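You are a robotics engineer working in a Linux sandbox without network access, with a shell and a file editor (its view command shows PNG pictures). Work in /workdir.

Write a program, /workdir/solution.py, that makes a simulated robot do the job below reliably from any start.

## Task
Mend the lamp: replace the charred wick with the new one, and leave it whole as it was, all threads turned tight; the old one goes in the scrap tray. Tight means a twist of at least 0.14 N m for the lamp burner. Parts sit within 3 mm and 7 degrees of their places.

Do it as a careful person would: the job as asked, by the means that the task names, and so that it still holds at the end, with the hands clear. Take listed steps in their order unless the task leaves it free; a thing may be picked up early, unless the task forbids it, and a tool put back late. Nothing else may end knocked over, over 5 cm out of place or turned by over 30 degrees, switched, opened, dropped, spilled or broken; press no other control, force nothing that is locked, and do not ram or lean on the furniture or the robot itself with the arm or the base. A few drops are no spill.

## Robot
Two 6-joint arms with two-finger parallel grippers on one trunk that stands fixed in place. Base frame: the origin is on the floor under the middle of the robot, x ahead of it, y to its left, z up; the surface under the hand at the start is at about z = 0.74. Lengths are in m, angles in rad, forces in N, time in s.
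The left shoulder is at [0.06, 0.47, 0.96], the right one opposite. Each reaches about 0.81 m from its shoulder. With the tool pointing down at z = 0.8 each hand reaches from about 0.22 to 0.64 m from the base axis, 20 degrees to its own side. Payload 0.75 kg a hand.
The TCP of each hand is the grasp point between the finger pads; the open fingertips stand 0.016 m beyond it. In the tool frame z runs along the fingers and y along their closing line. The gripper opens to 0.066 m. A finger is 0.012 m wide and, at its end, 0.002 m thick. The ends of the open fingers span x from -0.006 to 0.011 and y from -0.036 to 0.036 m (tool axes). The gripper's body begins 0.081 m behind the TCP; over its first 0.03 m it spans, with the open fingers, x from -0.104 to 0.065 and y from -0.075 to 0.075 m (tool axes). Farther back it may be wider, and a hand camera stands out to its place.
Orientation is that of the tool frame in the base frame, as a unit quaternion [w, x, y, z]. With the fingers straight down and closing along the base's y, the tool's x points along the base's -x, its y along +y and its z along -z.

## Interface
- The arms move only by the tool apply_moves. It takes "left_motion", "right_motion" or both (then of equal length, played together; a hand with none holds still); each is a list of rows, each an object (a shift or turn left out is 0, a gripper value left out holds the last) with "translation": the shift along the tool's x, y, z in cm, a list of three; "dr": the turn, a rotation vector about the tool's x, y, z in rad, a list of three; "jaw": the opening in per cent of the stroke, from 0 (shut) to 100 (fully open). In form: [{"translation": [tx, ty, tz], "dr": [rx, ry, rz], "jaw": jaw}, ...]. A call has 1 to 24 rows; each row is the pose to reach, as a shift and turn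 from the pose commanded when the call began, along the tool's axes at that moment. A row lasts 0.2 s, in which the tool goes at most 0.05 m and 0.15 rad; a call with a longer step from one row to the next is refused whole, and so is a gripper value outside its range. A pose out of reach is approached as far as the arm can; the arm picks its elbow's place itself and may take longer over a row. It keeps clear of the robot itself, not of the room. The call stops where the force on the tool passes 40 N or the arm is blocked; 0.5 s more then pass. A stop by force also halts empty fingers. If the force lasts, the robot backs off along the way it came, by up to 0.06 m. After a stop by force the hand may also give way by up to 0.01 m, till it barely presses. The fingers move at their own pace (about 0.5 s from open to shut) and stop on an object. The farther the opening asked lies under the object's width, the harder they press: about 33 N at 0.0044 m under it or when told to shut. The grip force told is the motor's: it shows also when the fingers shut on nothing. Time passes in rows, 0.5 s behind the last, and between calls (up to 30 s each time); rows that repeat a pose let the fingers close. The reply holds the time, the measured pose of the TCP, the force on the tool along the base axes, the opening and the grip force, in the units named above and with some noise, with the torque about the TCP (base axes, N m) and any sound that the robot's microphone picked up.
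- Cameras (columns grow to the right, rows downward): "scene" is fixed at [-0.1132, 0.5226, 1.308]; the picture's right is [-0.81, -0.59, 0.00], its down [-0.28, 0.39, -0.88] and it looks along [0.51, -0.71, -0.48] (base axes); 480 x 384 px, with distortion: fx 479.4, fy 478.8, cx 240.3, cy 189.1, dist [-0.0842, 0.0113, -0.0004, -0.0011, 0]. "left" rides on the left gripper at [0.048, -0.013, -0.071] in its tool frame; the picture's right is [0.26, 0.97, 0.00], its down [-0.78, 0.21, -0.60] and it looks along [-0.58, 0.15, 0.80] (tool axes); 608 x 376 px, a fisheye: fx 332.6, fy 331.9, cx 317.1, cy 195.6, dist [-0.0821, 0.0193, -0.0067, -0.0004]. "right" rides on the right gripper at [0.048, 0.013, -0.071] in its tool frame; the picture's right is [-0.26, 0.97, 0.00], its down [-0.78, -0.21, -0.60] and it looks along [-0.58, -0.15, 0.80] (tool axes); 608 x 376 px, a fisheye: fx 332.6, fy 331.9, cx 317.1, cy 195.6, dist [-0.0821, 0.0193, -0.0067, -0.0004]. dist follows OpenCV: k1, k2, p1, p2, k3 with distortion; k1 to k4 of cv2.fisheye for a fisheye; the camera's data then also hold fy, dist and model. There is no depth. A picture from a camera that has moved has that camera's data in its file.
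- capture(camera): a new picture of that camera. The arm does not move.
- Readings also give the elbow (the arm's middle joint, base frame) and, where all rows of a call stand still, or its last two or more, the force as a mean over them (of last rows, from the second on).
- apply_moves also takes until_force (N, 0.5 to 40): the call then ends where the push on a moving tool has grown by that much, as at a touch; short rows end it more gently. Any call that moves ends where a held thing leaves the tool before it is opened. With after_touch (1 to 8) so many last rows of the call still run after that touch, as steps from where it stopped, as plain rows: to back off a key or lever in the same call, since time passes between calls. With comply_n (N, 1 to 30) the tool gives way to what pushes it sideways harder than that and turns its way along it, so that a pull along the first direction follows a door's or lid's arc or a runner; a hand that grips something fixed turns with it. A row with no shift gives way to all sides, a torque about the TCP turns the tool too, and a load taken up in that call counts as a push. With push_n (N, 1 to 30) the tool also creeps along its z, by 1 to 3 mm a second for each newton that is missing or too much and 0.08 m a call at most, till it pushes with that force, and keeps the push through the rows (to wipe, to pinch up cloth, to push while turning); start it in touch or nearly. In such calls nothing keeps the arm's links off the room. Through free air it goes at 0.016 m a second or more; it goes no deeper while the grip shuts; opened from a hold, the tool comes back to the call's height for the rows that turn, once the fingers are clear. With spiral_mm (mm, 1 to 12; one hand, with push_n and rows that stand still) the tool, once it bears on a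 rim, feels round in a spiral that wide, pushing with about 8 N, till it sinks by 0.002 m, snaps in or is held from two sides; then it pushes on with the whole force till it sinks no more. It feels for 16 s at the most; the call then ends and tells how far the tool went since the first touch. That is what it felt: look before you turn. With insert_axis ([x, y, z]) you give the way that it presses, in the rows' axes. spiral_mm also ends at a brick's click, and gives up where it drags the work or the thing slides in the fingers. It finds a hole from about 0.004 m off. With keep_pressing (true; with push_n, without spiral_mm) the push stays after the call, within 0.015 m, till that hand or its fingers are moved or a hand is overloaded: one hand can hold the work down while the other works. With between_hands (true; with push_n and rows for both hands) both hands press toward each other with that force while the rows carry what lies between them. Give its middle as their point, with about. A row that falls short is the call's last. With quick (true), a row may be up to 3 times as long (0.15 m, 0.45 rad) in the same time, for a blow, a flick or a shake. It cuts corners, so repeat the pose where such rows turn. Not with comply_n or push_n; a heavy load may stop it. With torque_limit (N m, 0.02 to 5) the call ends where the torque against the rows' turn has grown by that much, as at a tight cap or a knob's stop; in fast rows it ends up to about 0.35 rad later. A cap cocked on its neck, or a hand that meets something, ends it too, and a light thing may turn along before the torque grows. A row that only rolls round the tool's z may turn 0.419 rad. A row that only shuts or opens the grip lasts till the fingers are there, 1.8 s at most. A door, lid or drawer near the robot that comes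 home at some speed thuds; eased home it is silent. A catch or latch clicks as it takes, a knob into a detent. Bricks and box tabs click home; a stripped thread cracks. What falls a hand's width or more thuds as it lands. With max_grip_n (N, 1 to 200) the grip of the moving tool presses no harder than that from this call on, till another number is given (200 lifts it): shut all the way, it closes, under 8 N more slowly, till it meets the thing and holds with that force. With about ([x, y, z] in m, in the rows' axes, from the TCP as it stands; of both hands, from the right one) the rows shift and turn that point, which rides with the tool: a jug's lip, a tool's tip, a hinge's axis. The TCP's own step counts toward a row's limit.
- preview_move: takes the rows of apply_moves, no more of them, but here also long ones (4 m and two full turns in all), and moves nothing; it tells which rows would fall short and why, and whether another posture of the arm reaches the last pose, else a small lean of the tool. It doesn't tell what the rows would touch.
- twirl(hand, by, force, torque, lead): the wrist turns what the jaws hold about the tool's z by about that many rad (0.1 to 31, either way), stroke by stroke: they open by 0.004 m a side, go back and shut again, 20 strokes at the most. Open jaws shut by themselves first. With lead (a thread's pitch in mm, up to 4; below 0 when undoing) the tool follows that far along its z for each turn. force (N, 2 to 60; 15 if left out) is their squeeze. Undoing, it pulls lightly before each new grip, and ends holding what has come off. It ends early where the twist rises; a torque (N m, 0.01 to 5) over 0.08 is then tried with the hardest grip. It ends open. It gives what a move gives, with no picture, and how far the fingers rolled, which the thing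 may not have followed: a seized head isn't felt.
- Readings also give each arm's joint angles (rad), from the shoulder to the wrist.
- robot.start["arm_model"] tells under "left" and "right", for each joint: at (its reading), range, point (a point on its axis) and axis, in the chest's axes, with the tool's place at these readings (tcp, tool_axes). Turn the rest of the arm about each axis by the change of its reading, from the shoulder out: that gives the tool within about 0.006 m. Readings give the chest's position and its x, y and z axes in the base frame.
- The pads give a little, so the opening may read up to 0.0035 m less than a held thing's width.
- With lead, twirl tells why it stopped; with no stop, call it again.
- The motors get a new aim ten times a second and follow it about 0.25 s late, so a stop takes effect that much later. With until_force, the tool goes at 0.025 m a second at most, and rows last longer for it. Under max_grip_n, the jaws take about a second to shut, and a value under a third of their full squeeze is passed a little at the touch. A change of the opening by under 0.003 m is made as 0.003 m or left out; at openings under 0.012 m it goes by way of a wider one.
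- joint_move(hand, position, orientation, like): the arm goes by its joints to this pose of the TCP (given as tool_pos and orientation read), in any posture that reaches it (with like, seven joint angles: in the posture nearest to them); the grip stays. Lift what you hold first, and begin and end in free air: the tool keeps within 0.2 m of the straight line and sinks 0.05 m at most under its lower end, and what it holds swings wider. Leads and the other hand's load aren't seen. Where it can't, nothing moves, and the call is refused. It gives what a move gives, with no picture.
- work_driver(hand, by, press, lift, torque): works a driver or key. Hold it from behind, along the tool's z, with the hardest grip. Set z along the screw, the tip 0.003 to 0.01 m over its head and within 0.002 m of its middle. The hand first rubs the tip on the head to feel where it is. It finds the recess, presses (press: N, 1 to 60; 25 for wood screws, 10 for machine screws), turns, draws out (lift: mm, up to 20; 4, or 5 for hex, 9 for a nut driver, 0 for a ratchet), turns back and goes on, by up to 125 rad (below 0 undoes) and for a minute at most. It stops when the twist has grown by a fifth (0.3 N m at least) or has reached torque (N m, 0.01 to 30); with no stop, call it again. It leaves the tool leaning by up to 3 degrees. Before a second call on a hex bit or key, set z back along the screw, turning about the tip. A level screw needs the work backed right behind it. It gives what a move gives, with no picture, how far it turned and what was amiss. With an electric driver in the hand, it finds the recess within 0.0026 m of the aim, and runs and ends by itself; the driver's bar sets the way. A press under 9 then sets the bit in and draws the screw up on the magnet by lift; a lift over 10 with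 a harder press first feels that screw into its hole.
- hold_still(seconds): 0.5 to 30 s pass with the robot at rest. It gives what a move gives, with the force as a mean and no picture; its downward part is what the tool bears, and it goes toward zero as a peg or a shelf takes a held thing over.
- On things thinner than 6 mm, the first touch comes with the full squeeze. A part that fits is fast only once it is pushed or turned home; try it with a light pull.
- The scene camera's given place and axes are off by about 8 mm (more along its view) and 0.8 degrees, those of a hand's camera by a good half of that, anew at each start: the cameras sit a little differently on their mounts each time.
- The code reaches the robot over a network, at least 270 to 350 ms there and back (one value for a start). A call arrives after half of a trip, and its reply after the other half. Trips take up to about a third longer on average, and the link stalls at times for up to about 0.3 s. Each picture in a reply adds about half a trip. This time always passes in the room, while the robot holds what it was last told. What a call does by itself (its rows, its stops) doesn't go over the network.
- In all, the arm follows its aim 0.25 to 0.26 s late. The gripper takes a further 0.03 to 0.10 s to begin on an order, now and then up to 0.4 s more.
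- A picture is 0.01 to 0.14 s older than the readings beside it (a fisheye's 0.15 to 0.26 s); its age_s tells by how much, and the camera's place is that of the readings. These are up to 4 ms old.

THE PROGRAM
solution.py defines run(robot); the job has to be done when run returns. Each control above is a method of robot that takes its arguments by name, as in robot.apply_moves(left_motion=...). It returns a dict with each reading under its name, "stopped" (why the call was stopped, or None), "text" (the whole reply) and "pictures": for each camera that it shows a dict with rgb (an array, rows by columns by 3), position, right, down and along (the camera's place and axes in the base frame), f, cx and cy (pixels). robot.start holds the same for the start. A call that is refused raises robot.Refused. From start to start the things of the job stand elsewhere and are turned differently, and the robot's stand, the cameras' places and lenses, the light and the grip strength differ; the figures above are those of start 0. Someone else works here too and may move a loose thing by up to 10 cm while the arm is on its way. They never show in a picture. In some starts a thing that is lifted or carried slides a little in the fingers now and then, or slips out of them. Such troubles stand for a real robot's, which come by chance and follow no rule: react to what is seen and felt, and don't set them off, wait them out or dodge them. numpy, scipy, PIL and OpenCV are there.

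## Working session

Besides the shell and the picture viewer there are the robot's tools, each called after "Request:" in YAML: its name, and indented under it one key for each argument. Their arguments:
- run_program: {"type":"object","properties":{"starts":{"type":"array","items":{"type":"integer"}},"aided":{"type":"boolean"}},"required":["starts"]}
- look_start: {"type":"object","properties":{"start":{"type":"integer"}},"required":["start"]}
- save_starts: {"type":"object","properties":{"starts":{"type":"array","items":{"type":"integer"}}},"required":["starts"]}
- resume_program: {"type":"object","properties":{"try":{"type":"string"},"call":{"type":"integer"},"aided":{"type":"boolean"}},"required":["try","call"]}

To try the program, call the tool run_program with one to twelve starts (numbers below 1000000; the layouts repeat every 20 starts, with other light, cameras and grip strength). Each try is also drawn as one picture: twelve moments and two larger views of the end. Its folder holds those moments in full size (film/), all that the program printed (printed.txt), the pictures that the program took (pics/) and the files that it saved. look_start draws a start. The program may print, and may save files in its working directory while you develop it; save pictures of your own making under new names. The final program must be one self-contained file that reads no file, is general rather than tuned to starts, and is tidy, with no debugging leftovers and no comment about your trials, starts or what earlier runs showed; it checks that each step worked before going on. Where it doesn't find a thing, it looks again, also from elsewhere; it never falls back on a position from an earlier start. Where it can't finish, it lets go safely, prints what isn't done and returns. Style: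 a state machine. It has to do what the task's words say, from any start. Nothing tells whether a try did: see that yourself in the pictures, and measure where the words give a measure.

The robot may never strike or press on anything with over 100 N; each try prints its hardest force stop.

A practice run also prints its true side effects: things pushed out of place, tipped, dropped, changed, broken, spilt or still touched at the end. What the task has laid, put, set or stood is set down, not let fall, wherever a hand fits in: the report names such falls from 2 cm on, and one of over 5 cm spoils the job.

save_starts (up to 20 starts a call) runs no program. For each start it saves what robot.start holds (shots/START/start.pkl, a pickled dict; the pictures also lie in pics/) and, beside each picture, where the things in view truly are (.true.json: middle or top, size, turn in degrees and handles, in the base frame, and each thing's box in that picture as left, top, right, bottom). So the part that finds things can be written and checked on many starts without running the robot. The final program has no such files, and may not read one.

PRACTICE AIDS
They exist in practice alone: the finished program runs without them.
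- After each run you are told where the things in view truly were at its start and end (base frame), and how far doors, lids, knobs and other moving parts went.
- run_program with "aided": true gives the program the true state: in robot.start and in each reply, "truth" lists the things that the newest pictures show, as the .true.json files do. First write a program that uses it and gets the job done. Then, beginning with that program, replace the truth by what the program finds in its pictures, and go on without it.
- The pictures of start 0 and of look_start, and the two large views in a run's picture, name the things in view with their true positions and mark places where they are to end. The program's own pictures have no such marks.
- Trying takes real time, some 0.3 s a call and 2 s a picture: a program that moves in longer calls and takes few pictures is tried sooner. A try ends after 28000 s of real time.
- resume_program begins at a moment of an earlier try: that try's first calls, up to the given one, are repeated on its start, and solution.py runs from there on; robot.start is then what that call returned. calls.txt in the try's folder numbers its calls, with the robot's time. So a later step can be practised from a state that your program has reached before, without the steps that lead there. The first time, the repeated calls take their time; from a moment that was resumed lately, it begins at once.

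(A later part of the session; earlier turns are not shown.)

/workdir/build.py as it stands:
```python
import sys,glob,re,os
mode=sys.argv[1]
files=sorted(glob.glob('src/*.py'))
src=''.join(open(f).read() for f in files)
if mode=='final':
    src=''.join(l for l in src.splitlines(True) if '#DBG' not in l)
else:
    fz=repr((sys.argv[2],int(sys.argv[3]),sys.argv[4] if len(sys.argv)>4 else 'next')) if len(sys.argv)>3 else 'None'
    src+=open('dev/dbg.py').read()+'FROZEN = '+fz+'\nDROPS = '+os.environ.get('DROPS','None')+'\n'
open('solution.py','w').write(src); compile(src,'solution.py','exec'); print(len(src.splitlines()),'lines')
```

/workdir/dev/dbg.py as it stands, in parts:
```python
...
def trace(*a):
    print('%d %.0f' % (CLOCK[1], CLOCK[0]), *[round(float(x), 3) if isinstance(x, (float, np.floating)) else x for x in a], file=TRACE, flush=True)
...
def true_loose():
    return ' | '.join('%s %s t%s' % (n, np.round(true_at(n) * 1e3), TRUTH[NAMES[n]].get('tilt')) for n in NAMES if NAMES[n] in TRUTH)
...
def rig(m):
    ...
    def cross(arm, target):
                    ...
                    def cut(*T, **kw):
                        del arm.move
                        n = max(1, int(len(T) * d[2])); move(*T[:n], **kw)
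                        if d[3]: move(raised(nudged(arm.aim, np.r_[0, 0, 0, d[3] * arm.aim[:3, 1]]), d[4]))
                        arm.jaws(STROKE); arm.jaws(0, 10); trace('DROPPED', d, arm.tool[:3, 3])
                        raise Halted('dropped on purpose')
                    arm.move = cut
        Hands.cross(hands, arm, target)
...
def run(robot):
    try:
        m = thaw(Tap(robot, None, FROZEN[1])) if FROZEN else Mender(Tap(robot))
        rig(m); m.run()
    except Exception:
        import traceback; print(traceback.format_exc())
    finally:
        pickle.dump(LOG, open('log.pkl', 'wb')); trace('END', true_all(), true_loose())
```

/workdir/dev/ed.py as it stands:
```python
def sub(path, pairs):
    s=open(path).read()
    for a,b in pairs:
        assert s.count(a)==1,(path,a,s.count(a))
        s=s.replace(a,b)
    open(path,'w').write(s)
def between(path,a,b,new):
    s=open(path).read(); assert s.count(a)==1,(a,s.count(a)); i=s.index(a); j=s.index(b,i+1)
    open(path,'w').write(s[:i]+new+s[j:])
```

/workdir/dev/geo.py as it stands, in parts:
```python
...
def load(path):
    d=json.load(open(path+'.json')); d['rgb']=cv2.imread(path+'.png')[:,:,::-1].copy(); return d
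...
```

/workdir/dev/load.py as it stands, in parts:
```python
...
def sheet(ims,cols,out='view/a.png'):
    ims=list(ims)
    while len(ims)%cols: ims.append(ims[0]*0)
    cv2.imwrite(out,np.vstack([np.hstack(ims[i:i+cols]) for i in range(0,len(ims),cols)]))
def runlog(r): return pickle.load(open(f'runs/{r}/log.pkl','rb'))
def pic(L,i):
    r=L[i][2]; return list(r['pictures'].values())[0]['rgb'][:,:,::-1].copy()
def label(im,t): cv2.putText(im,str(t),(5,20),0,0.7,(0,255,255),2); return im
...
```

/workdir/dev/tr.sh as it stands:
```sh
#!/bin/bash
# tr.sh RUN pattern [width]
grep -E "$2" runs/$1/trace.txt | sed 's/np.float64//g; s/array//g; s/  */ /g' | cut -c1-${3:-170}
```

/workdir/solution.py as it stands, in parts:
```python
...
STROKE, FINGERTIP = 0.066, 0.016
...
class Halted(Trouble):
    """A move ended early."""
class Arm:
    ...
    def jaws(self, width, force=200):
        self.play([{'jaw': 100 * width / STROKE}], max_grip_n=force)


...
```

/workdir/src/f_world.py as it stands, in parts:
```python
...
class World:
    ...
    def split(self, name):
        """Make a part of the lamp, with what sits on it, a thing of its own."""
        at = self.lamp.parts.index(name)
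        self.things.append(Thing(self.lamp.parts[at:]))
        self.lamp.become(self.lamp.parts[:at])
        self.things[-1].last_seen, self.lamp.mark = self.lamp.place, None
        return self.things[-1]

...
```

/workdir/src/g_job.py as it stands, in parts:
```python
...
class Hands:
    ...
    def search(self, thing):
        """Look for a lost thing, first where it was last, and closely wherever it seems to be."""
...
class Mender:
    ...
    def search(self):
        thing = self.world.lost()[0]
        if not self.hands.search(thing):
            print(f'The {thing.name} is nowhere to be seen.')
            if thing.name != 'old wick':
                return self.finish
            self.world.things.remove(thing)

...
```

```bash
cd /workdir && bash dev/tr.sh 024_start44 'STATE|hint|stance|seen|TROUBLE|pick|put down|in hand|insert|seating' 200 | awk '!/stance/ || ($7+$8>0.45)' | head -50; bash dev/tr.sh 024_start44 'turn|snug' 150 | tail -22
```

```text
370 710 STATE search
375 724 hint burner 0.946 [343.75 2.08] [341. 1.]
382 748 stance burner 67 0.96 0.415 0.433 [343.75 -2.08] [341. 1.]
382 748 stance burner 67 0.96 0.421 0.429 [343.75 -2.08] [341. 1.]
382 748 seen l burner 0.429 moved [ 1.27 -4.55] res [0. 0. 0.] [-52.04 -10.9 ] err [ 2.21 -3.17] mark None
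382 748 STATE stand_up
386 766 seen l burner 0.42 moved [1.02 1.19] res [0. 0. 0.] [-52.03 -11.51] err [ 3.23 -2.15] mark None
387 768 pick burner left pitch, yaw [0.45 1.22] of [-0.75 -1.92]
391 775 seen l burner 0.39 moved [0.28 1.83] res [0. 0. 0.] [-51.85 -11.55] err [ 3.57 -0.33] mark None
396 782 in hand burner 0.373 1 [-14.5 0.33 22.86] [38.94 -0.21] moved [-0.1 0. -0.27] w 0.05
396 782 put down burner [0.32 0. 0.74] yaw 1.6
398 788 in hand burner 0.363 1 [-14.36 0.28 22.74] [38.83 -0.2 ] moved [ 0.14 -0.05 -0.12] w 0.05
406 798 seen l burner 0.34 moved [-1.33 0.61] res [-0.08 0.07 -0.12] [ 0.15 -0.14] err [ 3.63 -1.62] mark 16
406 798 STATE fit_burner
410 807 seen l burner 0.444 moved [-0.75 0.49] res [ 0.29 -0.19 -0.42] [-0.46 0.24] err [ 2.88 -1.13] mark 16
410 807 pick burner left pitch, yaw [0. 0.] of [ 0. -1.6]
422 824 seen l burner 0.404 moved [ 0.13 -0.45] res [ 0.11 -0.21 -0.08] [-0.21 0.14] err [ 3.01 -1.58] mark 16
427 831 in hand burner 0.404 1 [-1.59 0.38 28.57] [ 0.53 -0.19] moved [-0.96 1.54 0.65] w 0.05
430 838 in hand burner 0.358 1 [-1.59 0.37 28.62] [ 0.5 -0.21] moved [ 0. -0.01 0.05] w 0.05
430 838 seen l foot 0.443 moved [-0.48 -0.1 ] res [-0.17 0.04 0.34] [ 0.18 -0.17] err [ 3.13 -2.1 ] mark 15
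438 849 in hand burner 0.35 1 [-1.37 0.35 28.46] [ 0.24 -0.16] moved [ 0.22 -0.02 -0.16] w 0.05
438 849 seen l foot 0.556 moved [0.16 0.21] res [0.12 0.03 0.19] [-0.1 -0.1] err [ 3.29 -1.89] mark 15
438 849 insert burner yaw 0.0 foot [360. 120. 740.] y-90.0 t0 | new [0. 0. 0.] t0 | bur [ 0. 0. 33.] t1 y-102.0
448 862 seen l foot 0.429 moved [0.07 0.04] res [ 0.03 0.03 -0.19] [-0.06 -0.09] err [ 3.36 -1.85] mark 17
448 862 seating burner 0.385 0.51 [ 0.01 -0.38 -0.36] 0.325 foot [360. 120. 740.] y-90.0 t0 | new [0. 0. 0.] t0 | bur [0. 0. 4.] t0 y-102.0
448 862 STATE tighten_burner
452 867 seen l foot 0.429 moved [-0.04 0.43] res [-0.05 0.16 0. ] [-0.06 -0.08] err [ 3.32 -1.42] mark 17
461 881 seen l foot 0.398 moved [-0.73 0.42] res [-0.17 0.16 0.11] [ 0.13 -0.11] err [ 2.59 -1. ] mark 17
482 919 seen l foot 0.393 moved [-0.01 0.13] res [-0.18 0.26 0.28] [ 0.15 -0.06] err [ 2.58 -0.88] mark 17
505 960 seen l foot 0.398 moved [ 0.02 -0.05] res [-0.13 0.02 0.15] [ 0.13 -0.05] err [ 2.61 -0.93] mark 17
524 993 seen l foot 0.387 moved [ 0.14 -1.07] res [-0.1 -0.54 -0.5 ] [0.07 0.1 ] err [ 2.74 -1.99] mark 17
524 993 seating burner 0.379 0.451 [-0.31 -0.55 -0.27] 0.484 foot [360. 120. 740.] y-96.0 t0 | new [1. 0. 0.] t0 | bur [0. 0. 0.] t0 y-108.0
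524 993 STATE fit_chimney
528 1002 seen l chimney 0.401 moved [-0.15 2.24] res [0.18 0.13 0.61] [-0.35 -0.03] err [ 2.54 -2.16] mark 3
528 1002 pick chimney left pitch, yaw [0. 0.] of [ 0. -1.6]
534 1011 seen l chimney 0.44 moved [-0.2 -0.21] res [ 0.1 -0.11 0.77] [-0.19 0.02] err [ 2.35 -2.38] mark 3
539 1018 in hand chimney 0.422 1 [ -0.82 -0.38 114.25] [0.56 0.13] moved [-0.58 0.48 -0.8 ] w 0.033
543 1029 in hand chimney 0.294 10 [ -0.91 -0.24 114.8 ] [0.59 0.08] moved [-0.09 0.14 0.55] w 0.033
543 1029 seen l foot 0.448 moved [-0.68 0.52] res [-0.04 0.04 -0.15] [-0. -0.2] err [ 2.06 -1.47] mark 17
547 1038 in hand chimney 0.435 1 [ -0.94 -0.32 114.28] [0.62 0.12] moved [-0.02 -0.08 -0.52] w 0.033
547 1038 insert chimney yaw 0.0 foot [360. 120. 740.] y-96.0 t0 | new [1. 0. 0.] t0 | bur [0. 0. 0.] t0 y-108.0 | chi [-1. 1. 24.] t0 | sha [-1. 1. 24.] t0
558 1053 seen l foot 0.425 moved [0.82 1.13] res [-0.01 -0. 0.03] [0.01 0. ] err [ 2.88 -0.34] mark 18
558 1053 seating chimney 0.479 0.437 [-0.15 0.14 0.04] 0.419 foot [360. 120. 740.] y-96.0 t0 | new [1. 0. 0.] t0 | bur [0. 0. 0.] t0 y-108.0 | chi [0. 1. 0.] t0 | sha [0. 1. 0.] t0
558 1053 STATE check
562 1064 seen r tray 0.773 moved [0.53 0.19] res [ 0.14 -0.03 -0.35] [0.03 0.47] err [3.6 1.29] mark 12
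563 1064 seen r old wick 0.575 moved [1.69 1.07] res [-0.41 -0.15 1.21] [0.04 0.07] err [3.76 2.04] mark 13
472 903 turn -1.036 None twist -0.159 lift 7.5 sag 2.934 foot [360. 120. 740.] y-90.0 t0 | new [0. 0. 0.] t0 | bur [0. 0. 3.] t0 y60.0
473 905 turn -1.536 None twist -0.177 lift 8.0 sag 2.841 foot [360. 120. 740.] y-90.0 t0 | new [0. 0. 0.] t0 | bur [0. 0. 3.] t0 y31.0
474 907 turn -2.036 None twist -0.186 lift 7.7 sag 2.629 foot [360. 120. 740.] y-90.0 t0 | new [0. 0. 0.] t0 | bur [0. 0. 3.] t0 y2.0
487 929 turn 1.968 None twist -0.116 lift 10.1 sag 4.744 foot [360. 120. 740.] y-90.0 t0 | new [0. 0. 0.] t0 | bur [0. 0. 2.] t0 y-25.0
488 931 turn 1.468 None twist -0.154 lift 9.2 sag 4.442 foot [360. 120. 740.] y-90.0 t0 | new [0. 0. 0.] t0 | bur [0. 0. 2.] t0 y-54.0
489 933 turn 0.968 None twist -0.185 lift 7.6 sag 4.499 foot [360. 120. 740.] y-90.0 t0 | new [0. 0. 0.] t0 | bur [0. 0. 2.] t0 y-83.0
490 935 turn 0.468 None twist -0.126 lift 6.6 sag 4.415 foot [360. 120. 740.] y-90.0 t0 | new [0. 0. 0.] t0 | bur [0. 0. 2.] t0 y-112.0
491 937 turn -0.032 None twist -0.15 lift 7.0 sag 4.029 foot [360. 120. 740.] y-90.0 t0 | new [0. 0. 0.] t0 | bur [0. 0. 2.] t0 y-141.0
492 939 turn -0.532 None twist -0.134 lift 6.5 sag 3.745 foot [360. 120. 740.] y-90.0 t0 | new [0. 0. 0.] t0 | bur [0. 0. 2.] t0 y-169.0
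493 942 turn -1.032 None twist -0.153 lift 7.5 sag 3.421 foot [360. 120. 740.] y-90.0 t0 | new [0. 0. 0.] t0 | bur [0. 0. 1.] t0 y162.0
494 944 turn -1.532 None twist -0.154 lift 7.7 sag 3.12 foot [360. 120. 740.] y-90.0 t0 | new [0. 0. 0.] t0 | bur [0. 0. 1.] t0 y134.0
495 946 turn -2.032 None twist -0.137 lift 7.6 sag 2.931 foot [360. 120. 740.] y-90.0 t0 | new [0. 0. 0.] t0 | bur [0. 0. 1.] t0 y105.0
510 971 turn 1.966 None twist -0.135 lift 11.7 sag 4.58 foot [360. 120. 740.] y-90.0 t0 | new [0. 0. 0.] t0 | bur [0. 0. 1.] t0 y76.0
511 973 turn 1.466 None twist -0.19 lift 11.7 sag 4.483 foot [360. 120. 740.] y-90.0 t0 | new [0. 0. 0.] t0 | bur [0. 0. 1.] t0 y48.0
512 975 turn 0.966 None twist -0.135 lift 8.8 sag 4.416 foot [360. 120. 740.] y-90.0 t0 | new [0. 0. 0.] t0 | bur [0. 0. 1.] t0 y19.0
513 977 turn 0.466 None twist -0.088 lift 9.8 sag 4.264 foot [360. 120. 740.] y-90.0 t0 | new [0. 0. 0.] t0 | bur [0. 0. 0.] t0 y-10.0
514 979 turn -0.034 None twist -0.175 lift 9.1 sag 4.072 foot [360. 120. 740.] y-90.0 t0 | new [0. 0. 0.] t0 | bur [0. 0. 0.] t0 y-38.0
515 981 turn -0.534 None twist -0.103 lift 8.0 sag 3.921 foot [360. 120. 740.] y-90.0 t0 | new [0. 0. 0.] t0 | bur [0. 0. 0.] t0 y-67.0
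516 984 turn -1.034 None twist -0.303 lift 7.6 sag 3.69 foot [360. 120. 740.] y-90.0 t0 | new [0. 0. 0.] t0 | bur [0. 0. 0.] t0 y-95.0
517 985 turn -1.241 stopped in row 4 (left hand): the torque grew by the amount asked; the commanded pose is now the measured one twist 0.337 lift 0.4
519 988 snug -1.281 -0.021 twist -0.329 foot [360. 120. 740.] y-96.0 t0 | new [1. 0. 0.] t0 | bur [0. 0. 0.] t0 y-108.0
520 990 snug -1.321 -0.035 twist -0.585 foot [360. 120. 740.] y-96.0 t0 | new [1. 0. 0.] t0 | bur [0. 0. 0.] t0 y-108.0
```

```bash
cd /workdir && python3 - <<'E'
exec(open('dev/ed.py').read())
sub('dev/dbg.py',[("                        raise Halted('dropped on purpose')\n","""                        if len(d) > 5:
                            arm.robot.hold_still(seconds=3); arm.jaws(STROKE); arm.robot.capture(camera='scene'); arm.robot.capture(camera=arm.name)
                            trace('LANDED', true_loose()); raise SystemExit
                        raise Halted('dropped on purpose')
"""),
("    except Exception:\n","    except SystemExit: pass\n    except Exception:\n")])
E
DROPS="[[('chimney',1,f,0,0,1)] for f in (0.22,0.3,0.36,0.43,0.5,0.58,0.66)]" python3 build.py dev; tail -1 solution.py
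```

```text
1892 lines
DROPS = [[('chimney',1,f,0,0,1)] for f in (0.22,0.3,0.36,0.43,0.5,0.58,0.66)]
```

Request:
run_program:
  starts: [60,61,62,63,64,65,66,67,68,69,70,71]
  aided: true

```text
start 60: the program ran to its end; ended at 84 s after 39 calls; force stops 0; side effects: none; picture: runs/025_start60/film.png
truly, at the start (base frame, m): new wick middle [0.325, -0.193, 0.756], turned -69.0 degrees; lamp chimney middle [0.31, 0.12, 0.872], turned -90.0 degrees; lamp shade middle [0.31, 0.12, 0.88], turned -90.0 degrees; lamp burner middle [0.31, 0.12, 0.81], turned -90.0 degrees; lamp scrap top [0.306, -0.065, 0.744], turned 102.0 degrees; scrap tray middle [0.306, -0.065, 0.751], turned 102.0 degrees; leaflet middle [0.565, 0.052, 0.873], turned -82.0 degrees; paraffin lamp foot middle [0.31, 0.12, 0.786], turned -90.0 degrees; mould side middle [0.34, -0.368, 0.773], turned 180.0 degrees; mould side middle [0.34, -0.412, 0.773], turned 180.0 degrees; long divider middle [0.34, -0.459, 0.77], turned 0.0 degrees
truly, at the end (base frame, m): new wick middle [0.325, -0.193, 0.756], turned -69.0 degrees; lamp chimney middle [0.338, 0.203, 0.803], turned -79.0 degrees; lamp shade middle [0.338, 0.203, 0.811], turned -79.0 degrees; lamp burner middle [0.31, 0.12, 0.81], turned -90.0 degrees; charred wick middle [0.31, 0.12, 0.818], turned -90.0 degrees; lamp scrap top [0.306, -0.065, 0.744], turned 102.0 degrees; paraffin lamp foot middle [0.31, 0.12, 0.786], turned -90.0 degrees; mould side middle [0.34, -0.412, 0.773], turned 180.0 degrees; mould side middle [0.34, -0.368, 0.773], turned 180.0 degrees; long divider middle [0.34, -0.459, 0.77], turned 0.0 degrees; leaflet middle [0.565, 0.052, 0.873], turned -82.0 degrees; scrap tray middle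 [0.306, -0.065, 0.751], turned 102.0 degrees; mould base middle [0.42, -0.63, 0.748], turned -90.0 degrees; clamping frame middle [0.252, -0.63, 0.757], turned -90.0 degrees; leaflet middle [0.679, -0.63, 0.873], turned -90.0 degrees

start 61: the program ran to its end; ended at 91 s after 45 calls; force stops 0; side effects: none; picture: runs/025_start61/film.png
truly, at the start (base frame, m): new wick middle [0.36, -0.101, 0.756], turned -155.0 degrees; lamp chimney middle [0.36, 0.07, 0.872], turned -90.0 degrees; lamp shade middle [0.36, 0.07, 0.88], turned -90.0 degrees; lamp burner middle [0.36, 0.07, 0.81], turned -90.0 degrees; charred wick middle [0.36, 0.07, 0.818], turned -90.0 degrees; lamp scrap top [0.46, -0.27, 0.744], turned -90.0 degrees; paraffin lamp foot middle [0.36, 0.07, 0.786], turned -90.0 degrees; scrap tray middle [0.46, -0.27, 0.751], turned -90.0 degrees; mould side middle [0.39, -0.418, 0.773], turned 180.0 degrees; leaflet middle [0.687, -0.076, 0.873], turned -91.0 degrees; mould side middle [0.39, -0.462, 0.773], turned 180.0 degrees; long divider middle [0.39, -0.509, 0.77], turned 0.0 degrees
truly, at the end (base frame, m): new wick middle [0.36, -0.101, 0.756], turned -155.0 degrees; lamp chimney middle [0.527, 0.218, 0.79], turned -29.0 degrees; lamp shade middle [0.549, 0.236, 0.771], turned -21.0 degrees; lamp burner middle [0.36, 0.07, 0.81], turned -90.0 degrees; charred wick middle [0.36, 0.07, 0.818], turned -90.0 degrees; lamp scrap top [0.46, -0.27, 0.744], turned -90.0 degrees; paraffin lamp foot middle [0.36, 0.07, 0.786], turned -90.0 degrees; mould side middle [0.39, -0.418, 0.773], turned 180.0 degrees; mould side middle [0.39, -0.462, 0.773], turned 180.0 degrees; long divider middle [0.39, -0.509, 0.77],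 turned 0.0 degrees; scrap tray middle [0.46, -0.27, 0.751], turned -90.0 degrees; leaflet middle [0.687, -0.076, 0.873], turned -91.0 degrees; clamping frame middle [0.302, -0.68, 0.757], turned -90.0 degrees; mould base middle [0.47, -0.68, 0.748], turned -90.0 degrees

start 62: the program ran to its end; ended at 83 s after 43 calls; force stops 0; side effects: none; picture: runs/025_start62/film.png
truly, at the start (base frame, m): new wick middle [0.34, 0.037, 0.756], turned -130.0 degrees; lamp chimney middle [0.36, 0.17, 0.872], turned -90.0 degrees; lamp shade middle [0.36, 0.17, 0.88], turned -90.0 degrees; lamp burner middle [0.36, 0.17, 0.81], turned -90.0 degrees; lamp scrap top [0.344, -0.07, 0.744], turned -58.0 degrees; scrap tray middle [0.344, -0.07, 0.751], turned -58.0 degrees; paraffin lamp foot middle [0.36, 0.17, 0.786], turned -90.0 degrees; leaflet middle [0.679, -0.012, 0.873], turned -95.0 degrees; mould side middle [0.39, -0.319, 0.773], turned 180.0 degrees; mould side middle [0.39, -0.363, 0.773], turned 180.0 degrees
truly, at the end (base frame, m): new wick middle [0.34, 0.037, 0.756], turned -130.0 degrees; lamp chimney middle [0.455, 0.222, 0.803], turned -76.0 degrees; lamp shade middle [0.454, 0.222, 0.811], turned -76.0 degrees; lamp burner middle [0.36, 0.17, 0.81], turned -90.0 degrees; charred wick middle [0.36, 0.17, 0.818], turned -90.0 degrees; lamp scrap top [0.344, -0.07, 0.744], turned -58.0 degrees; paraffin lamp foot middle [0.36, 0.17, 0.786], turned -90.0 degrees; mould side middle [0.39, -0.363, 0.773], turned 180.0 degrees; long divider middle [0.39, -0.409, 0.77], turned 0.0 degrees; mould side middle [0.39, -0.319, 0.773], turned 180.0 degrees; leaflet middle [0.679, -0.012, 0.873], turned -95.0 degrees; clamping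 frame middle [0.302, -0.58, 0.757], turned -90.0 degrees; scrap tray middle [0.344, -0.07, 0.751], turned -58.0 degrees; mould base middle [0.47, -0.58, 0.748], turned -90.0 degrees; mould end middle [0.329, -0.757, 0.769], turned -90.0 degrees; mould end middle [0.451, -0.757, 0.769], turned -90.0 degrees

start 63: the program ran to its end; ended at 94 s after 48 calls; force stops 0; side effects: none; picture: runs/025_start63/film.png
truly, at the start (base frame, m): new wick middle [0.333, 0.019, 0.756], turned 19.0 degrees; lamp chimney middle [0.46, 0.07, 0.872], turned -90.0 degrees; lamp shade middle [0.46, 0.07, 0.88], turned -90.0 degrees; lamp burner middle [0.46, 0.07, 0.81], turned -90.0 degrees; lamp scrap top [0.354, -0.076, 0.744], turned -22.0 degrees; scrap tray middle [0.354, -0.076, 0.751], turned -22.0 degrees; paraffin lamp foot middle [0.46, 0.07, 0.786], turned -90.0 degrees; leaflet middle [0.72, 0.025, 0.873], turned -71.0 degrees; mould side middle [0.49, -0.419, 0.773], turned 180.0 degrees
truly, at the end (base frame, m): new wick middle [0.333, 0.019, 0.756], turned 19.0 degrees; lamp chimney middle [0.36, 0.247, 0.789], turned 148.0 degrees; lamp shade middle [0.349, 0.273, 0.771], turned 155.0 degrees; lamp burner middle [0.46, 0.07, 0.81], turned -90.0 degrees; charred wick middle [0.46, 0.07, 0.818], turned -90.0 degrees; lamp scrap top [0.354, -0.076, 0.744], turned -22.0 degrees; paraffin lamp foot middle [0.46, 0.07, 0.786], turned -90.0 degrees; mould side middle [0.49, -0.419, 0.773], turned 180.0 degrees; mould side middle [0.49, -0.463, 0.773], turned 180.0 degrees; scrap tray middle [0.354, -0.076, 0.751], turned -22.0 degrees; long divider middle [0.49, -0.509, 0.77], turned 0.0 degrees; leaflet middle [0.72, 0.025,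 0.873], turned -71.0 degrees; clamping frame middle [0.402, -0.68, 0.757], turned -90.0 degrees

start 64: the program ran to its end; ended at 78 s after 37 calls; force stops 0; side effects: none; picture: runs/025_start64/film.png
truly, at the start (base frame, m): new wick middle [0.432, -0.034, 0.756], turned 172.0 degrees; lamp chimney middle [0.36, 0.12, 0.872], turned -90.0 degrees; lamp shade middle [0.36, 0.12, 0.88], turned -90.0 degrees; lamp burner middle [0.36, 0.12, 0.81], turned -90.0 degrees; lamp scrap top [0.325, -0.235, 0.744], turned -19.0 degrees; paraffin lamp foot middle [0.36, 0.12, 0.786], turned -90.0 degrees; scrap tray middle [0.325, -0.235, 0.751], turned -19.0 degrees; leaflet middle [0.595, 0.032, 0.873], turned -92.0 degrees; mould side middle [0.39, -0.368, 0.773], turned 180.0 degrees; mould side middle [0.39, -0.412, 0.773], turned 180.0 degrees; long divider middle [0.39, -0.459, 0.77], turned 0.0 degrees
truly, at the end (base frame, m): new wick middle [0.432, -0.034, 0.756], turned 172.0 degrees; lamp chimney middle [0.308, 0.029, 0.803], turned -101.0 degrees; lamp shade middle [0.308, 0.029, 0.811], turned -101.0 degrees; lamp burner middle [0.36, 0.12, 0.81], turned -90.0 degrees; charred wick middle [0.36, 0.12, 0.818], turned -90.0 degrees; lamp scrap top [0.325, -0.235, 0.744], turned -19.0 degrees; paraffin lamp foot middle [0.36, 0.12, 0.786], turned -90.0 degrees; mould side middle [0.39, -0.412, 0.773], turned 180.0 degrees; mould side middle [0.39, -0.368, 0.773], turned 180.0 degrees; long divider middle [0.39, -0.459, 0.77], turned 0.0 degrees; leaflet middle [0.595, 0.032, 0.873], turned -92.0 degrees; scrap tray middle [0.325, -0.235, 0.751], turned -19.0 degrees; clamping frame middle [0.302, -0.63, 0.757], turned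 -90.0 degrees; mould base middle [0.47, -0.63, 0.748], turned -90.0 degrees

start 65: the program ran to its end; ended at 85 s after 39 calls; force stops 0; side effects: none; picture: runs/025_start65/film.png
truly, at the start (base frame, m): new wick middle [0.465, -0.255, 0.756], turned -116.0 degrees; lamp chimney middle [0.46, 0.07, 0.872], turned -90.0 degrees; lamp shade middle [0.46, 0.07, 0.88], turned -90.0 degrees; lamp burner middle [0.46, 0.07, 0.81], turned -90.0 degrees; lamp scrap top [0.439, -0.054, 0.744], turned -166.0 degrees; paraffin lamp foot middle [0.46, 0.07, 0.786], turned -90.0 degrees; scrap tray middle [0.439, -0.054, 0.751], turned -166.0 degrees; mould side middle [0.49, -0.418, 0.773], turned 180.0 degrees
truly, at the end (base frame, m): new wick middle [0.465, -0.255, 0.756], turned -116.0 degrees; lamp chimney middle [0.551, 0.234, 0.785], turned -67.0 degrees; lamp shade middle [0.572, 0.263, 0.802], turned -53.0 degrees; lamp burner middle [0.46, 0.07, 0.81], turned -90.0 degrees; charred wick middle [0.46, 0.07, 0.818], turned -90.0 degrees; lamp scrap top [0.439, -0.054, 0.744], turned -166.0 degrees; paraffin lamp foot middle [0.46, 0.07, 0.786], turned -90.0 degrees; scrap tray middle [0.439, -0.054, 0.751], turned -166.0 degrees; mould side middle [0.49, -0.418, 0.773], turned 180.0 degrees; mould side middle [0.49, -0.462, 0.773], turned 180.0 degrees; long divider middle [0.49, -0.509, 0.77], turned 0.0 degrees; clamping frame middle [0.402, -0.68, 0.757], turned -90.0 degrees

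start 66: the program ran to its end; ended at 82 s after 41 calls; force stops 0; side effects: none; picture: runs/025_start66/film.png
truly, at the start (base frame, m): new wick middle [0.395, -0.036, 0.756], turned -73.0 degrees; lamp chimney middle [0.41, 0.12, 0.872], turned -90.0 degrees; lamp shade middle [0.41, 0.12, 0.88], turned -90.0 degrees; lamp burner middle [0.41, 0.12, 0.81], turned -90.0 degrees; lamp scrap top [0.303, -0.091, 0.744], turned -23.0 degrees; scrap tray middle [0.303, -0.091, 0.751], turned -23.0 degrees; paraffin lamp foot middle [0.41, 0.12, 0.786], turned -90.0 degrees; mould side middle [0.44, -0.369, 0.773], turned 180.0 degrees; leaflet middle [0.717, -0.011, 0.873], turned -110.0 degrees; mould side middle [0.44, -0.413, 0.773], turned 180.0 degrees
truly, at the end (base frame, m): new wick middle [0.395, -0.036, 0.756], turned -73.0 degrees; lamp chimney middle [0.525, 0.233, 0.791], turned -64.0 degrees; lamp shade middle [0.536, 0.245, 0.799], turned -78.0 degrees; lamp burner middle [0.41, 0.12, 0.81], turned -90.0 degrees; charred wick middle [0.41, 0.12, 0.818], turned -90.0 degrees; lamp scrap top [0.303, -0.091, 0.744], turned -23.0 degrees; paraffin lamp foot middle [0.41, 0.12, 0.786], turned -90.0 degrees; mould side middle [0.44, -0.413, 0.773], turned 180.0 degrees; mould side middle [0.44, -0.369, 0.773], turned 180.0 degrees; long divider middle [0.44, -0.459, 0.77], turned 0.0 degrees; leaflet middle [0.717, -0.011, 0.873], turned -110.0 degrees; clamping frame middle [0.352, -0.63, 0.757], turned -90.0 degrees; scrap tray middle [0.303, -0.091, 0.751], turned -23.0 degrees; mould base middle [0.52, -0.63, 0.748], turned -90.0 degrees

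start 67: the program ran to its end; ended at 73 s after 35 calls; force stops 0; side effects: lamp shade on the floor; lamp chimney broken; picture: runs/025_start67/film.png
truly, at the start (base frame, m): new wick middle [0.422, -0.172, 0.756], turned -174.0 degrees; lamp chimney middle [0.41, 0.12, 0.872], turned -90.0 degrees; lamp shade middle [0.41, 0.12, 0.88], turned -90.0 degrees; lamp burner middle [0.41, 0.12, 0.81], turned -90.0 degrees; charred wick middle [0.41, 0.12, 0.818], turned -90.0 degrees; lamp scrap top [0.485, -0.034, 0.744], turned -35.0 degrees; paraffin lamp foot middle [0.41, 0.12, 0.786], turned -90.0 degrees; scrap tray middle [0.485, -0.034, 0.751], turned -35.0 degrees; mould side middle [0.44, -0.368, 0.773], turned 180.0 degrees; leaflet middle [0.698, 0.031, 0.873], turned -80.0 degrees; mould side middle [0.44, -0.412, 0.773], turned 180.0 degrees
truly, at the end (base frame, m): new wick middle [0.422, -0.172, 0.756], turned -174.0 degrees; lamp shade middle [1.024, 1.052, 0.021], turned 22.0 degrees; lamp burner middle [0.41, 0.12, 0.81], turned -90.0 degrees; charred wick middle [0.41, 0.12, 0.818], turned -90.0 degrees; lamp scrap top [0.485, -0.034, 0.744], turned -35.0 degrees; paraffin lamp foot middle [0.41, 0.12, 0.786], turned -90.0 degrees; mould side middle [0.44, -0.412, 0.773], turned 180.0 degrees; mould side middle [0.44, -0.368, 0.773], turned 180.0 degrees; long divider middle [0.44, -0.459, 0.77], turned 0.0 degrees; scrap tray middle [0.485, -0.034, 0.751], turned -35.0 degrees; leaflet middle [0.698, 0.031, 0.873], turned -80.0 degrees; clamping frame middle [0.352, -0.63, 0.757], turned -90.0 degrees; mould base middle [0.52, -0.63, 0.748], turned -90.0 degrees

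start 68: the program ran to its end; ended at 75 s after 37 calls; force stops 0; side effects: none; picture: runs/025_start68/film.png
truly, at the start (base frame, m): new wick middle [0.338, -0.182, 0.756], turned 62.0 degrees; lamp chimney middle [0.46, 0.17, 0.872], turned -90.0 degrees; lamp shade middle [0.46, 0.17, 0.88], turned -90.0 degrees; lamp burner middle [0.46, 0.17, 0.81], turned -90.0 degrees; lamp scrap top [0.488, -0.045, 0.744], turned 68.0 degrees; scrap tray middle [0.488, -0.045, 0.751], turned 68.0 degrees; paraffin lamp foot middle [0.46, 0.17, 0.786], turned -90.0 degrees; mould side middle [0.49, -0.318, 0.773], turned 180.0 degrees; mould side middle [0.49, -0.362, 0.773], turned 180.0 degrees; long divider middle [0.49, -0.409, 0.77], turned 0.0 degrees
truly, at the end (base frame, m): new wick middle [0.338, -0.182, 0.756], turned 62.0 degrees; lamp chimney middle [0.544, 0.32, 0.786], turned -78.0 degrees; lamp shade middle [0.559, 0.349, 0.802], turned -61.0 degrees; lamp burner middle [0.46, 0.17, 0.81], turned -90.0 degrees; charred wick middle [0.46, 0.17, 0.818], turned -90.0 degrees; lamp scrap top [0.488, -0.045, 0.744], turned 68.0 degrees; paraffin lamp foot middle [0.46, 0.17, 0.786], turned -90.0 degrees; mould side middle [0.49, -0.362, 0.773], turned 180.0 degrees; long divider middle [0.49, -0.409, 0.77], turned 0.0 degrees; mould side middle [0.49, -0.318, 0.773], turned 180.0 degrees; leaflet middle [0.742, 0.082, 0.873], turned -99.0 degrees; clamping frame middle [0.402, -0.58, 0.757], turned -90.0 degrees; scrap tray middle [0.488, -0.045, 0.751], turned 68.0 degrees; mould base middle [0.57, -0.58, 0.748], turned -90.0 degrees

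start 69: the program ran to its end; ended at 71 s after 35 calls; force stops 0; side effects: lamp chimney is still touched; lamp chimney does not stay where it was left; picture: runs/025_start69/film.png
truly, at the start (base frame, m): new wick middle [0.49, -0.086, 0.756], turned -133.0 degrees; lamp chimney middle [0.41, 0.17, 0.872], turned -90.0 degrees; lamp shade middle [0.41, 0.17, 0.88], turned -90.0 degrees; lamp burner middle [0.41, 0.17, 0.81], turned -90.0 degrees; lamp scrap top [0.342, -0.155, 0.744], turned 13.0 degrees; paraffin lamp foot middle [0.41, 0.17, 0.786], turned -90.0 degrees; scrap tray middle [0.342, -0.155, 0.751], turned 13.0 degrees; mould side middle [0.44, -0.318, 0.773], turned 180.0 degrees; mould side middle [0.44, -0.362, 0.773], turned 180.0 degrees; leaflet middle [0.658, 0.07, 0.873], turned -97.0 degrees; long divider middle [0.44, -0.409, 0.77], turned 0.0 degrees
truly, at the end (base frame, m): new wick middle [0.49, -0.086, 0.756], turned -133.0 degrees; lamp chimney middle [0.42, 0.202, 0.893], turned -86.0 degrees; lamp shade middle [0.42, 0.204, 0.901], turned -85.0 degrees; lamp burner middle [0.41, 0.17, 0.81], turned -90.0 degrees; charred wick middle [0.41, 0.17, 0.818], turned -90.0 degrees; lamp scrap top [0.342, -0.155, 0.744], turned 13.0 degrees; paraffin lamp foot middle [0.41, 0.17, 0.786], turned -90.0 degrees; mould side middle [0.44, -0.362, 0.773], turned 180.0 degrees; long divider middle [0.44, -0.409, 0.77], turned 0.0 degrees; leaflet middle [0.658, 0.07, 0.873], turned -97.0 degrees; mould side middle [0.44, -0.318, 0.773], turned 180.0 degrees; clamping frame middle [0.352, -0.58, 0.757], turned -90.0 degrees; mould base middle [0.52, -0.58, 0.748], turned -90.0 degrees; scrap tray middle [0.342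, -0.155, 0.751], turned 13.0 degrees; mould end middle [0.379, -0.757, 0.769], turned -90.0 degrees

start 70: the program ran to its end; ended at 76 s after 39 calls; force stops 0; side effects: none; picture: runs/025_start70/film.png
truly, at the start (base frame, m): new wick middle [0.334, -0.157, 0.756], turned 79.0 degrees; lamp chimney middle [0.46, 0.17, 0.872], turned -90.0 degrees; lamp shade middle [0.46, 0.17, 0.88], turned -90.0 degrees; lamp burner middle [0.46, 0.17, 0.81], turned -90.0 degrees; lamp scrap top [0.415, 0.024, 0.744], turned 83.0 degrees; paraffin lamp foot middle [0.46, 0.17, 0.786], turned -90.0 degrees; scrap tray middle [0.415, 0.024, 0.751], turned 83.0 degrees; mould side middle [0.49, -0.319, 0.773], turned 180.0 degrees
truly, at the end (base frame, m): new wick middle [0.334, -0.157, 0.756], turned 79.0 degrees; lamp chimney middle [0.559, 0.293, 0.787], turned -63.0 degrees; lamp shade middle [0.576, 0.314, 0.802], turned -63.0 degrees; lamp burner middle [0.46, 0.17, 0.81], turned -90.0 degrees; charred wick middle [0.46, 0.17, 0.818], turned -90.0 degrees; lamp scrap top [0.415, 0.024, 0.744], turned 83.0 degrees; paraffin lamp foot middle [0.46, 0.17, 0.786], turned -90.0 degrees; scrap tray middle [0.415, 0.024, 0.751], turned 83.0 degrees; mould side middle [0.49, -0.363, 0.773], turned 180.0 degrees; long divider middle [0.49, -0.409, 0.77], turned 0.0 degrees; mould side middle [0.49, -0.319, 0.773], turned 180.0 degrees; leaflet middle [0.775, 0.135, 0.873], turned -90.0 degrees; clamping frame middle [0.402, -0.58, 0.757], turned -90.0 degrees; mould base middle [0.57, -0.58, 0.748], turned -90.0 degrees

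start 71: the program ran to its end; ended at 684 s after 418 calls; force stops 0; side effects: none; picture: runs/025_start71/film.png
truly, at the start (base frame, m): new wick middle [0.343, -0.04, 0.756], turned -31.0 degrees; lamp chimney middle [0.41, 0.22, 0.872], turned -90.0 degrees; lamp shade middle [0.41, 0.22, 0.88], turned -90.0 degrees; lamp burner middle [0.41, 0.22, 0.81], turned -90.0 degrees; lamp scrap top [0.444, -0.001, 0.744], turned -28.0 degrees; paraffin lamp foot middle [0.41, 0.22, 0.786], turned -90.0 degrees; scrap tray middle [0.444, -0.001, 0.751], turned -28.0 degrees; mould side middle [0.44, -0.269, 0.773], turned 180.0 degrees; mould side middle [0.44, -0.313, 0.773], turned 180.0 degrees
truly, at the end (base frame, m): new wick middle [0.41, 0.222, 0.818], turned -5.0 degrees; lamp chimney middle [0.41, 0.222, 0.872], turned -83.0 degrees; lamp shade middle [0.41, 0.223, 0.88], turned -85.0 degrees; lamp burner middle [0.41, 0.221, 0.81], turned 177.0 degrees; charred wick middle [0.445, -0.003, 0.76], turned -111.0 degrees; lamp scrap top [0.444, -0.001, 0.744], turned -28.0 degrees; long divider middle [0.44, -0.359, 0.77], turned 0.0 degrees; mould side middle [0.44, -0.313, 0.773], turned 180.0 degrees; mould side middle [0.44, -0.269, 0.773], turned 180.0 degrees; clamping frame middle [0.352, -0.53, 0.757], turned -90.0 degrees; paraffin lamp foot middle [0.41, 0.221, 0.786], turned -89.0 degrees; mould base middle [0.52, -0.53, 0.748], turned -90.0 degrees; mould end middle [0.379, -0.707, 0.769], turned -90.0 degrees; mould end middle [0.501, -0.707, 0.769], turned -90.0 degrees; short divider middle [0.379, -0.753, 0.769], turned -90.0 degrees
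move_chimney: stopped in row 4 (left hand): the held thing left the tool; the commanded pose is now the measured one
The lamp is mended.
```

```bash
cd /workdir && for d in runs/025_*; do python3 - $d <<'E'
import sys,re,pickle,numpy as np
d=sys.argv[1]; L=pickle.load(open(d+'/log.pkl','rb')); T={}
txt=open(d+'/trace.txt').read()
for n,k,r in L:
    for t in r.get('truth',[]): T[t['name']]=t
m=re.search(r"DROPPED \[.*?\] \[(.*?)\]",txt); pd=re.search(r"put down chimney \[(.*?)\]",txt)
c,s,f=(T[n] for n in ('lamp chimney','lamp shade','paraffin lamp foot'))
p=np.array([float(x) for x in m[1].split()]) if m else np.full(3,np.nan)
print(d[-2:],len(L),'off %.0f z %.0f'%(1e3*np.linalg.norm(p[:2]-f['centre'][:2]),1e3*p[2]),'tilt',c['tilt'],s['tilt'],'slid %.0f'%(1e3*np.linalg.norm(np.array(c['centre'])-s['centre'])-8),'travel %.0f'%(1e3*np.linalg.norm(np.array(c['centre'][:2])-f['centre'][:2])),pd[1])
E
done; bash dev/tr.sh 025_start71 'STATE|hint|stance|TROUBLE|put down|on lamp|RIG|DROP' 170 | awk '!/stance/ || ($7+$8>0.45)' | head -24
python3 - <<'E'
exec(open('/workdir/dev/load.py').read())
ims=[]
for s in (61,63,65,66,68,69):
    L=runlog('025_start%d'%s); ims.append(label(pic(L,len(L)-1),s))
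sheet(ims,2)
E
```

```text
60 40 off 82 z 920 tilt 0 0 slid 0 travel 88 0.36 0.26 0.74
61 46 off 50 z 960 tilt 126 132 slid 26 travel 223 0.49 0.17 0.74
62 44 off 112 z 910 tilt 0 0 slid 0 travel 108 0.5  0.25 0.74
63 49 off 54 z 970 tilt 125 132 slid 25 travel 203 0.39 0.21 0.74
64 38 off 112 z 910 tilt 0 0 slid 0 travel 105  0.28 -0.02  0.74
65 40 off 76 z 950 tilt 66 73 slid 32 travel 188 0.54 0.22 0.74
66 42 off 85 z 950 tilt 59 52 slid 10 travel 161 0.53 0.24 0.74
67 36 off 63 z 960 tilt 43 0 slid 60887 travel 11005 0.48 0.26 0.74
68 38 off 64 z 960 tilt 66 72 slid 28 travel 172 0.55 0.3  0.74
69 36 off 22 z 960 tilt 10 10 slid 0 travel 34 0.49 0.31 0.74
70 40 off 64 z 950 tilt 64 70 slid 23 travel 158 0.56 0.3  0.74
71 419 off nan z nan tilt 0 0 slid 0 travel 1 0.51 0.35 0.74
0 0 RIG [['chimney', 1, 0.66, 0, 0, 1]]
0 0 STATE first_look
0 0 STATE survey
14 36 STATE move_chimney
30 60 put down chimney [0.51 0.35 0.74] yaw 0.0
31 63 TROUBLE stopped in row 4 (left hand): the held thing left the tool; the commanded pose is now the measured one foot [410. 220. 740.] y-90.0 t0 | bur [0. 0. 0.] t0 y
31 63 STATE recover
34 67 STATE search
38 72 on lamp chimney 0.406 [-0.71 2.23 -0.18] 0.484 foot [410. 220. 740.] y-90.0 t0 | bur [0. 0. 0.] t0 y-90.0 | chi [0. 1. 0.] t0 | sha [-1. 1. 0.] t0
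38 72 STATE move_chimney
60 104 put down chimney [0.51 0.35 0.74] yaw 0.0
70 118 STATE take_off_burner
141 237 STATE set_aside
141 237 put down burner [0.37 0.1 0.74] yaw -0.4
151 252 STATE scrap_old_wick
185 308 STATE fit_new_wick
232 376 STATE fit_burner
281 449 STATE tighten_burner
368 594 STATE fit_chimney
410 662 STATE check
```

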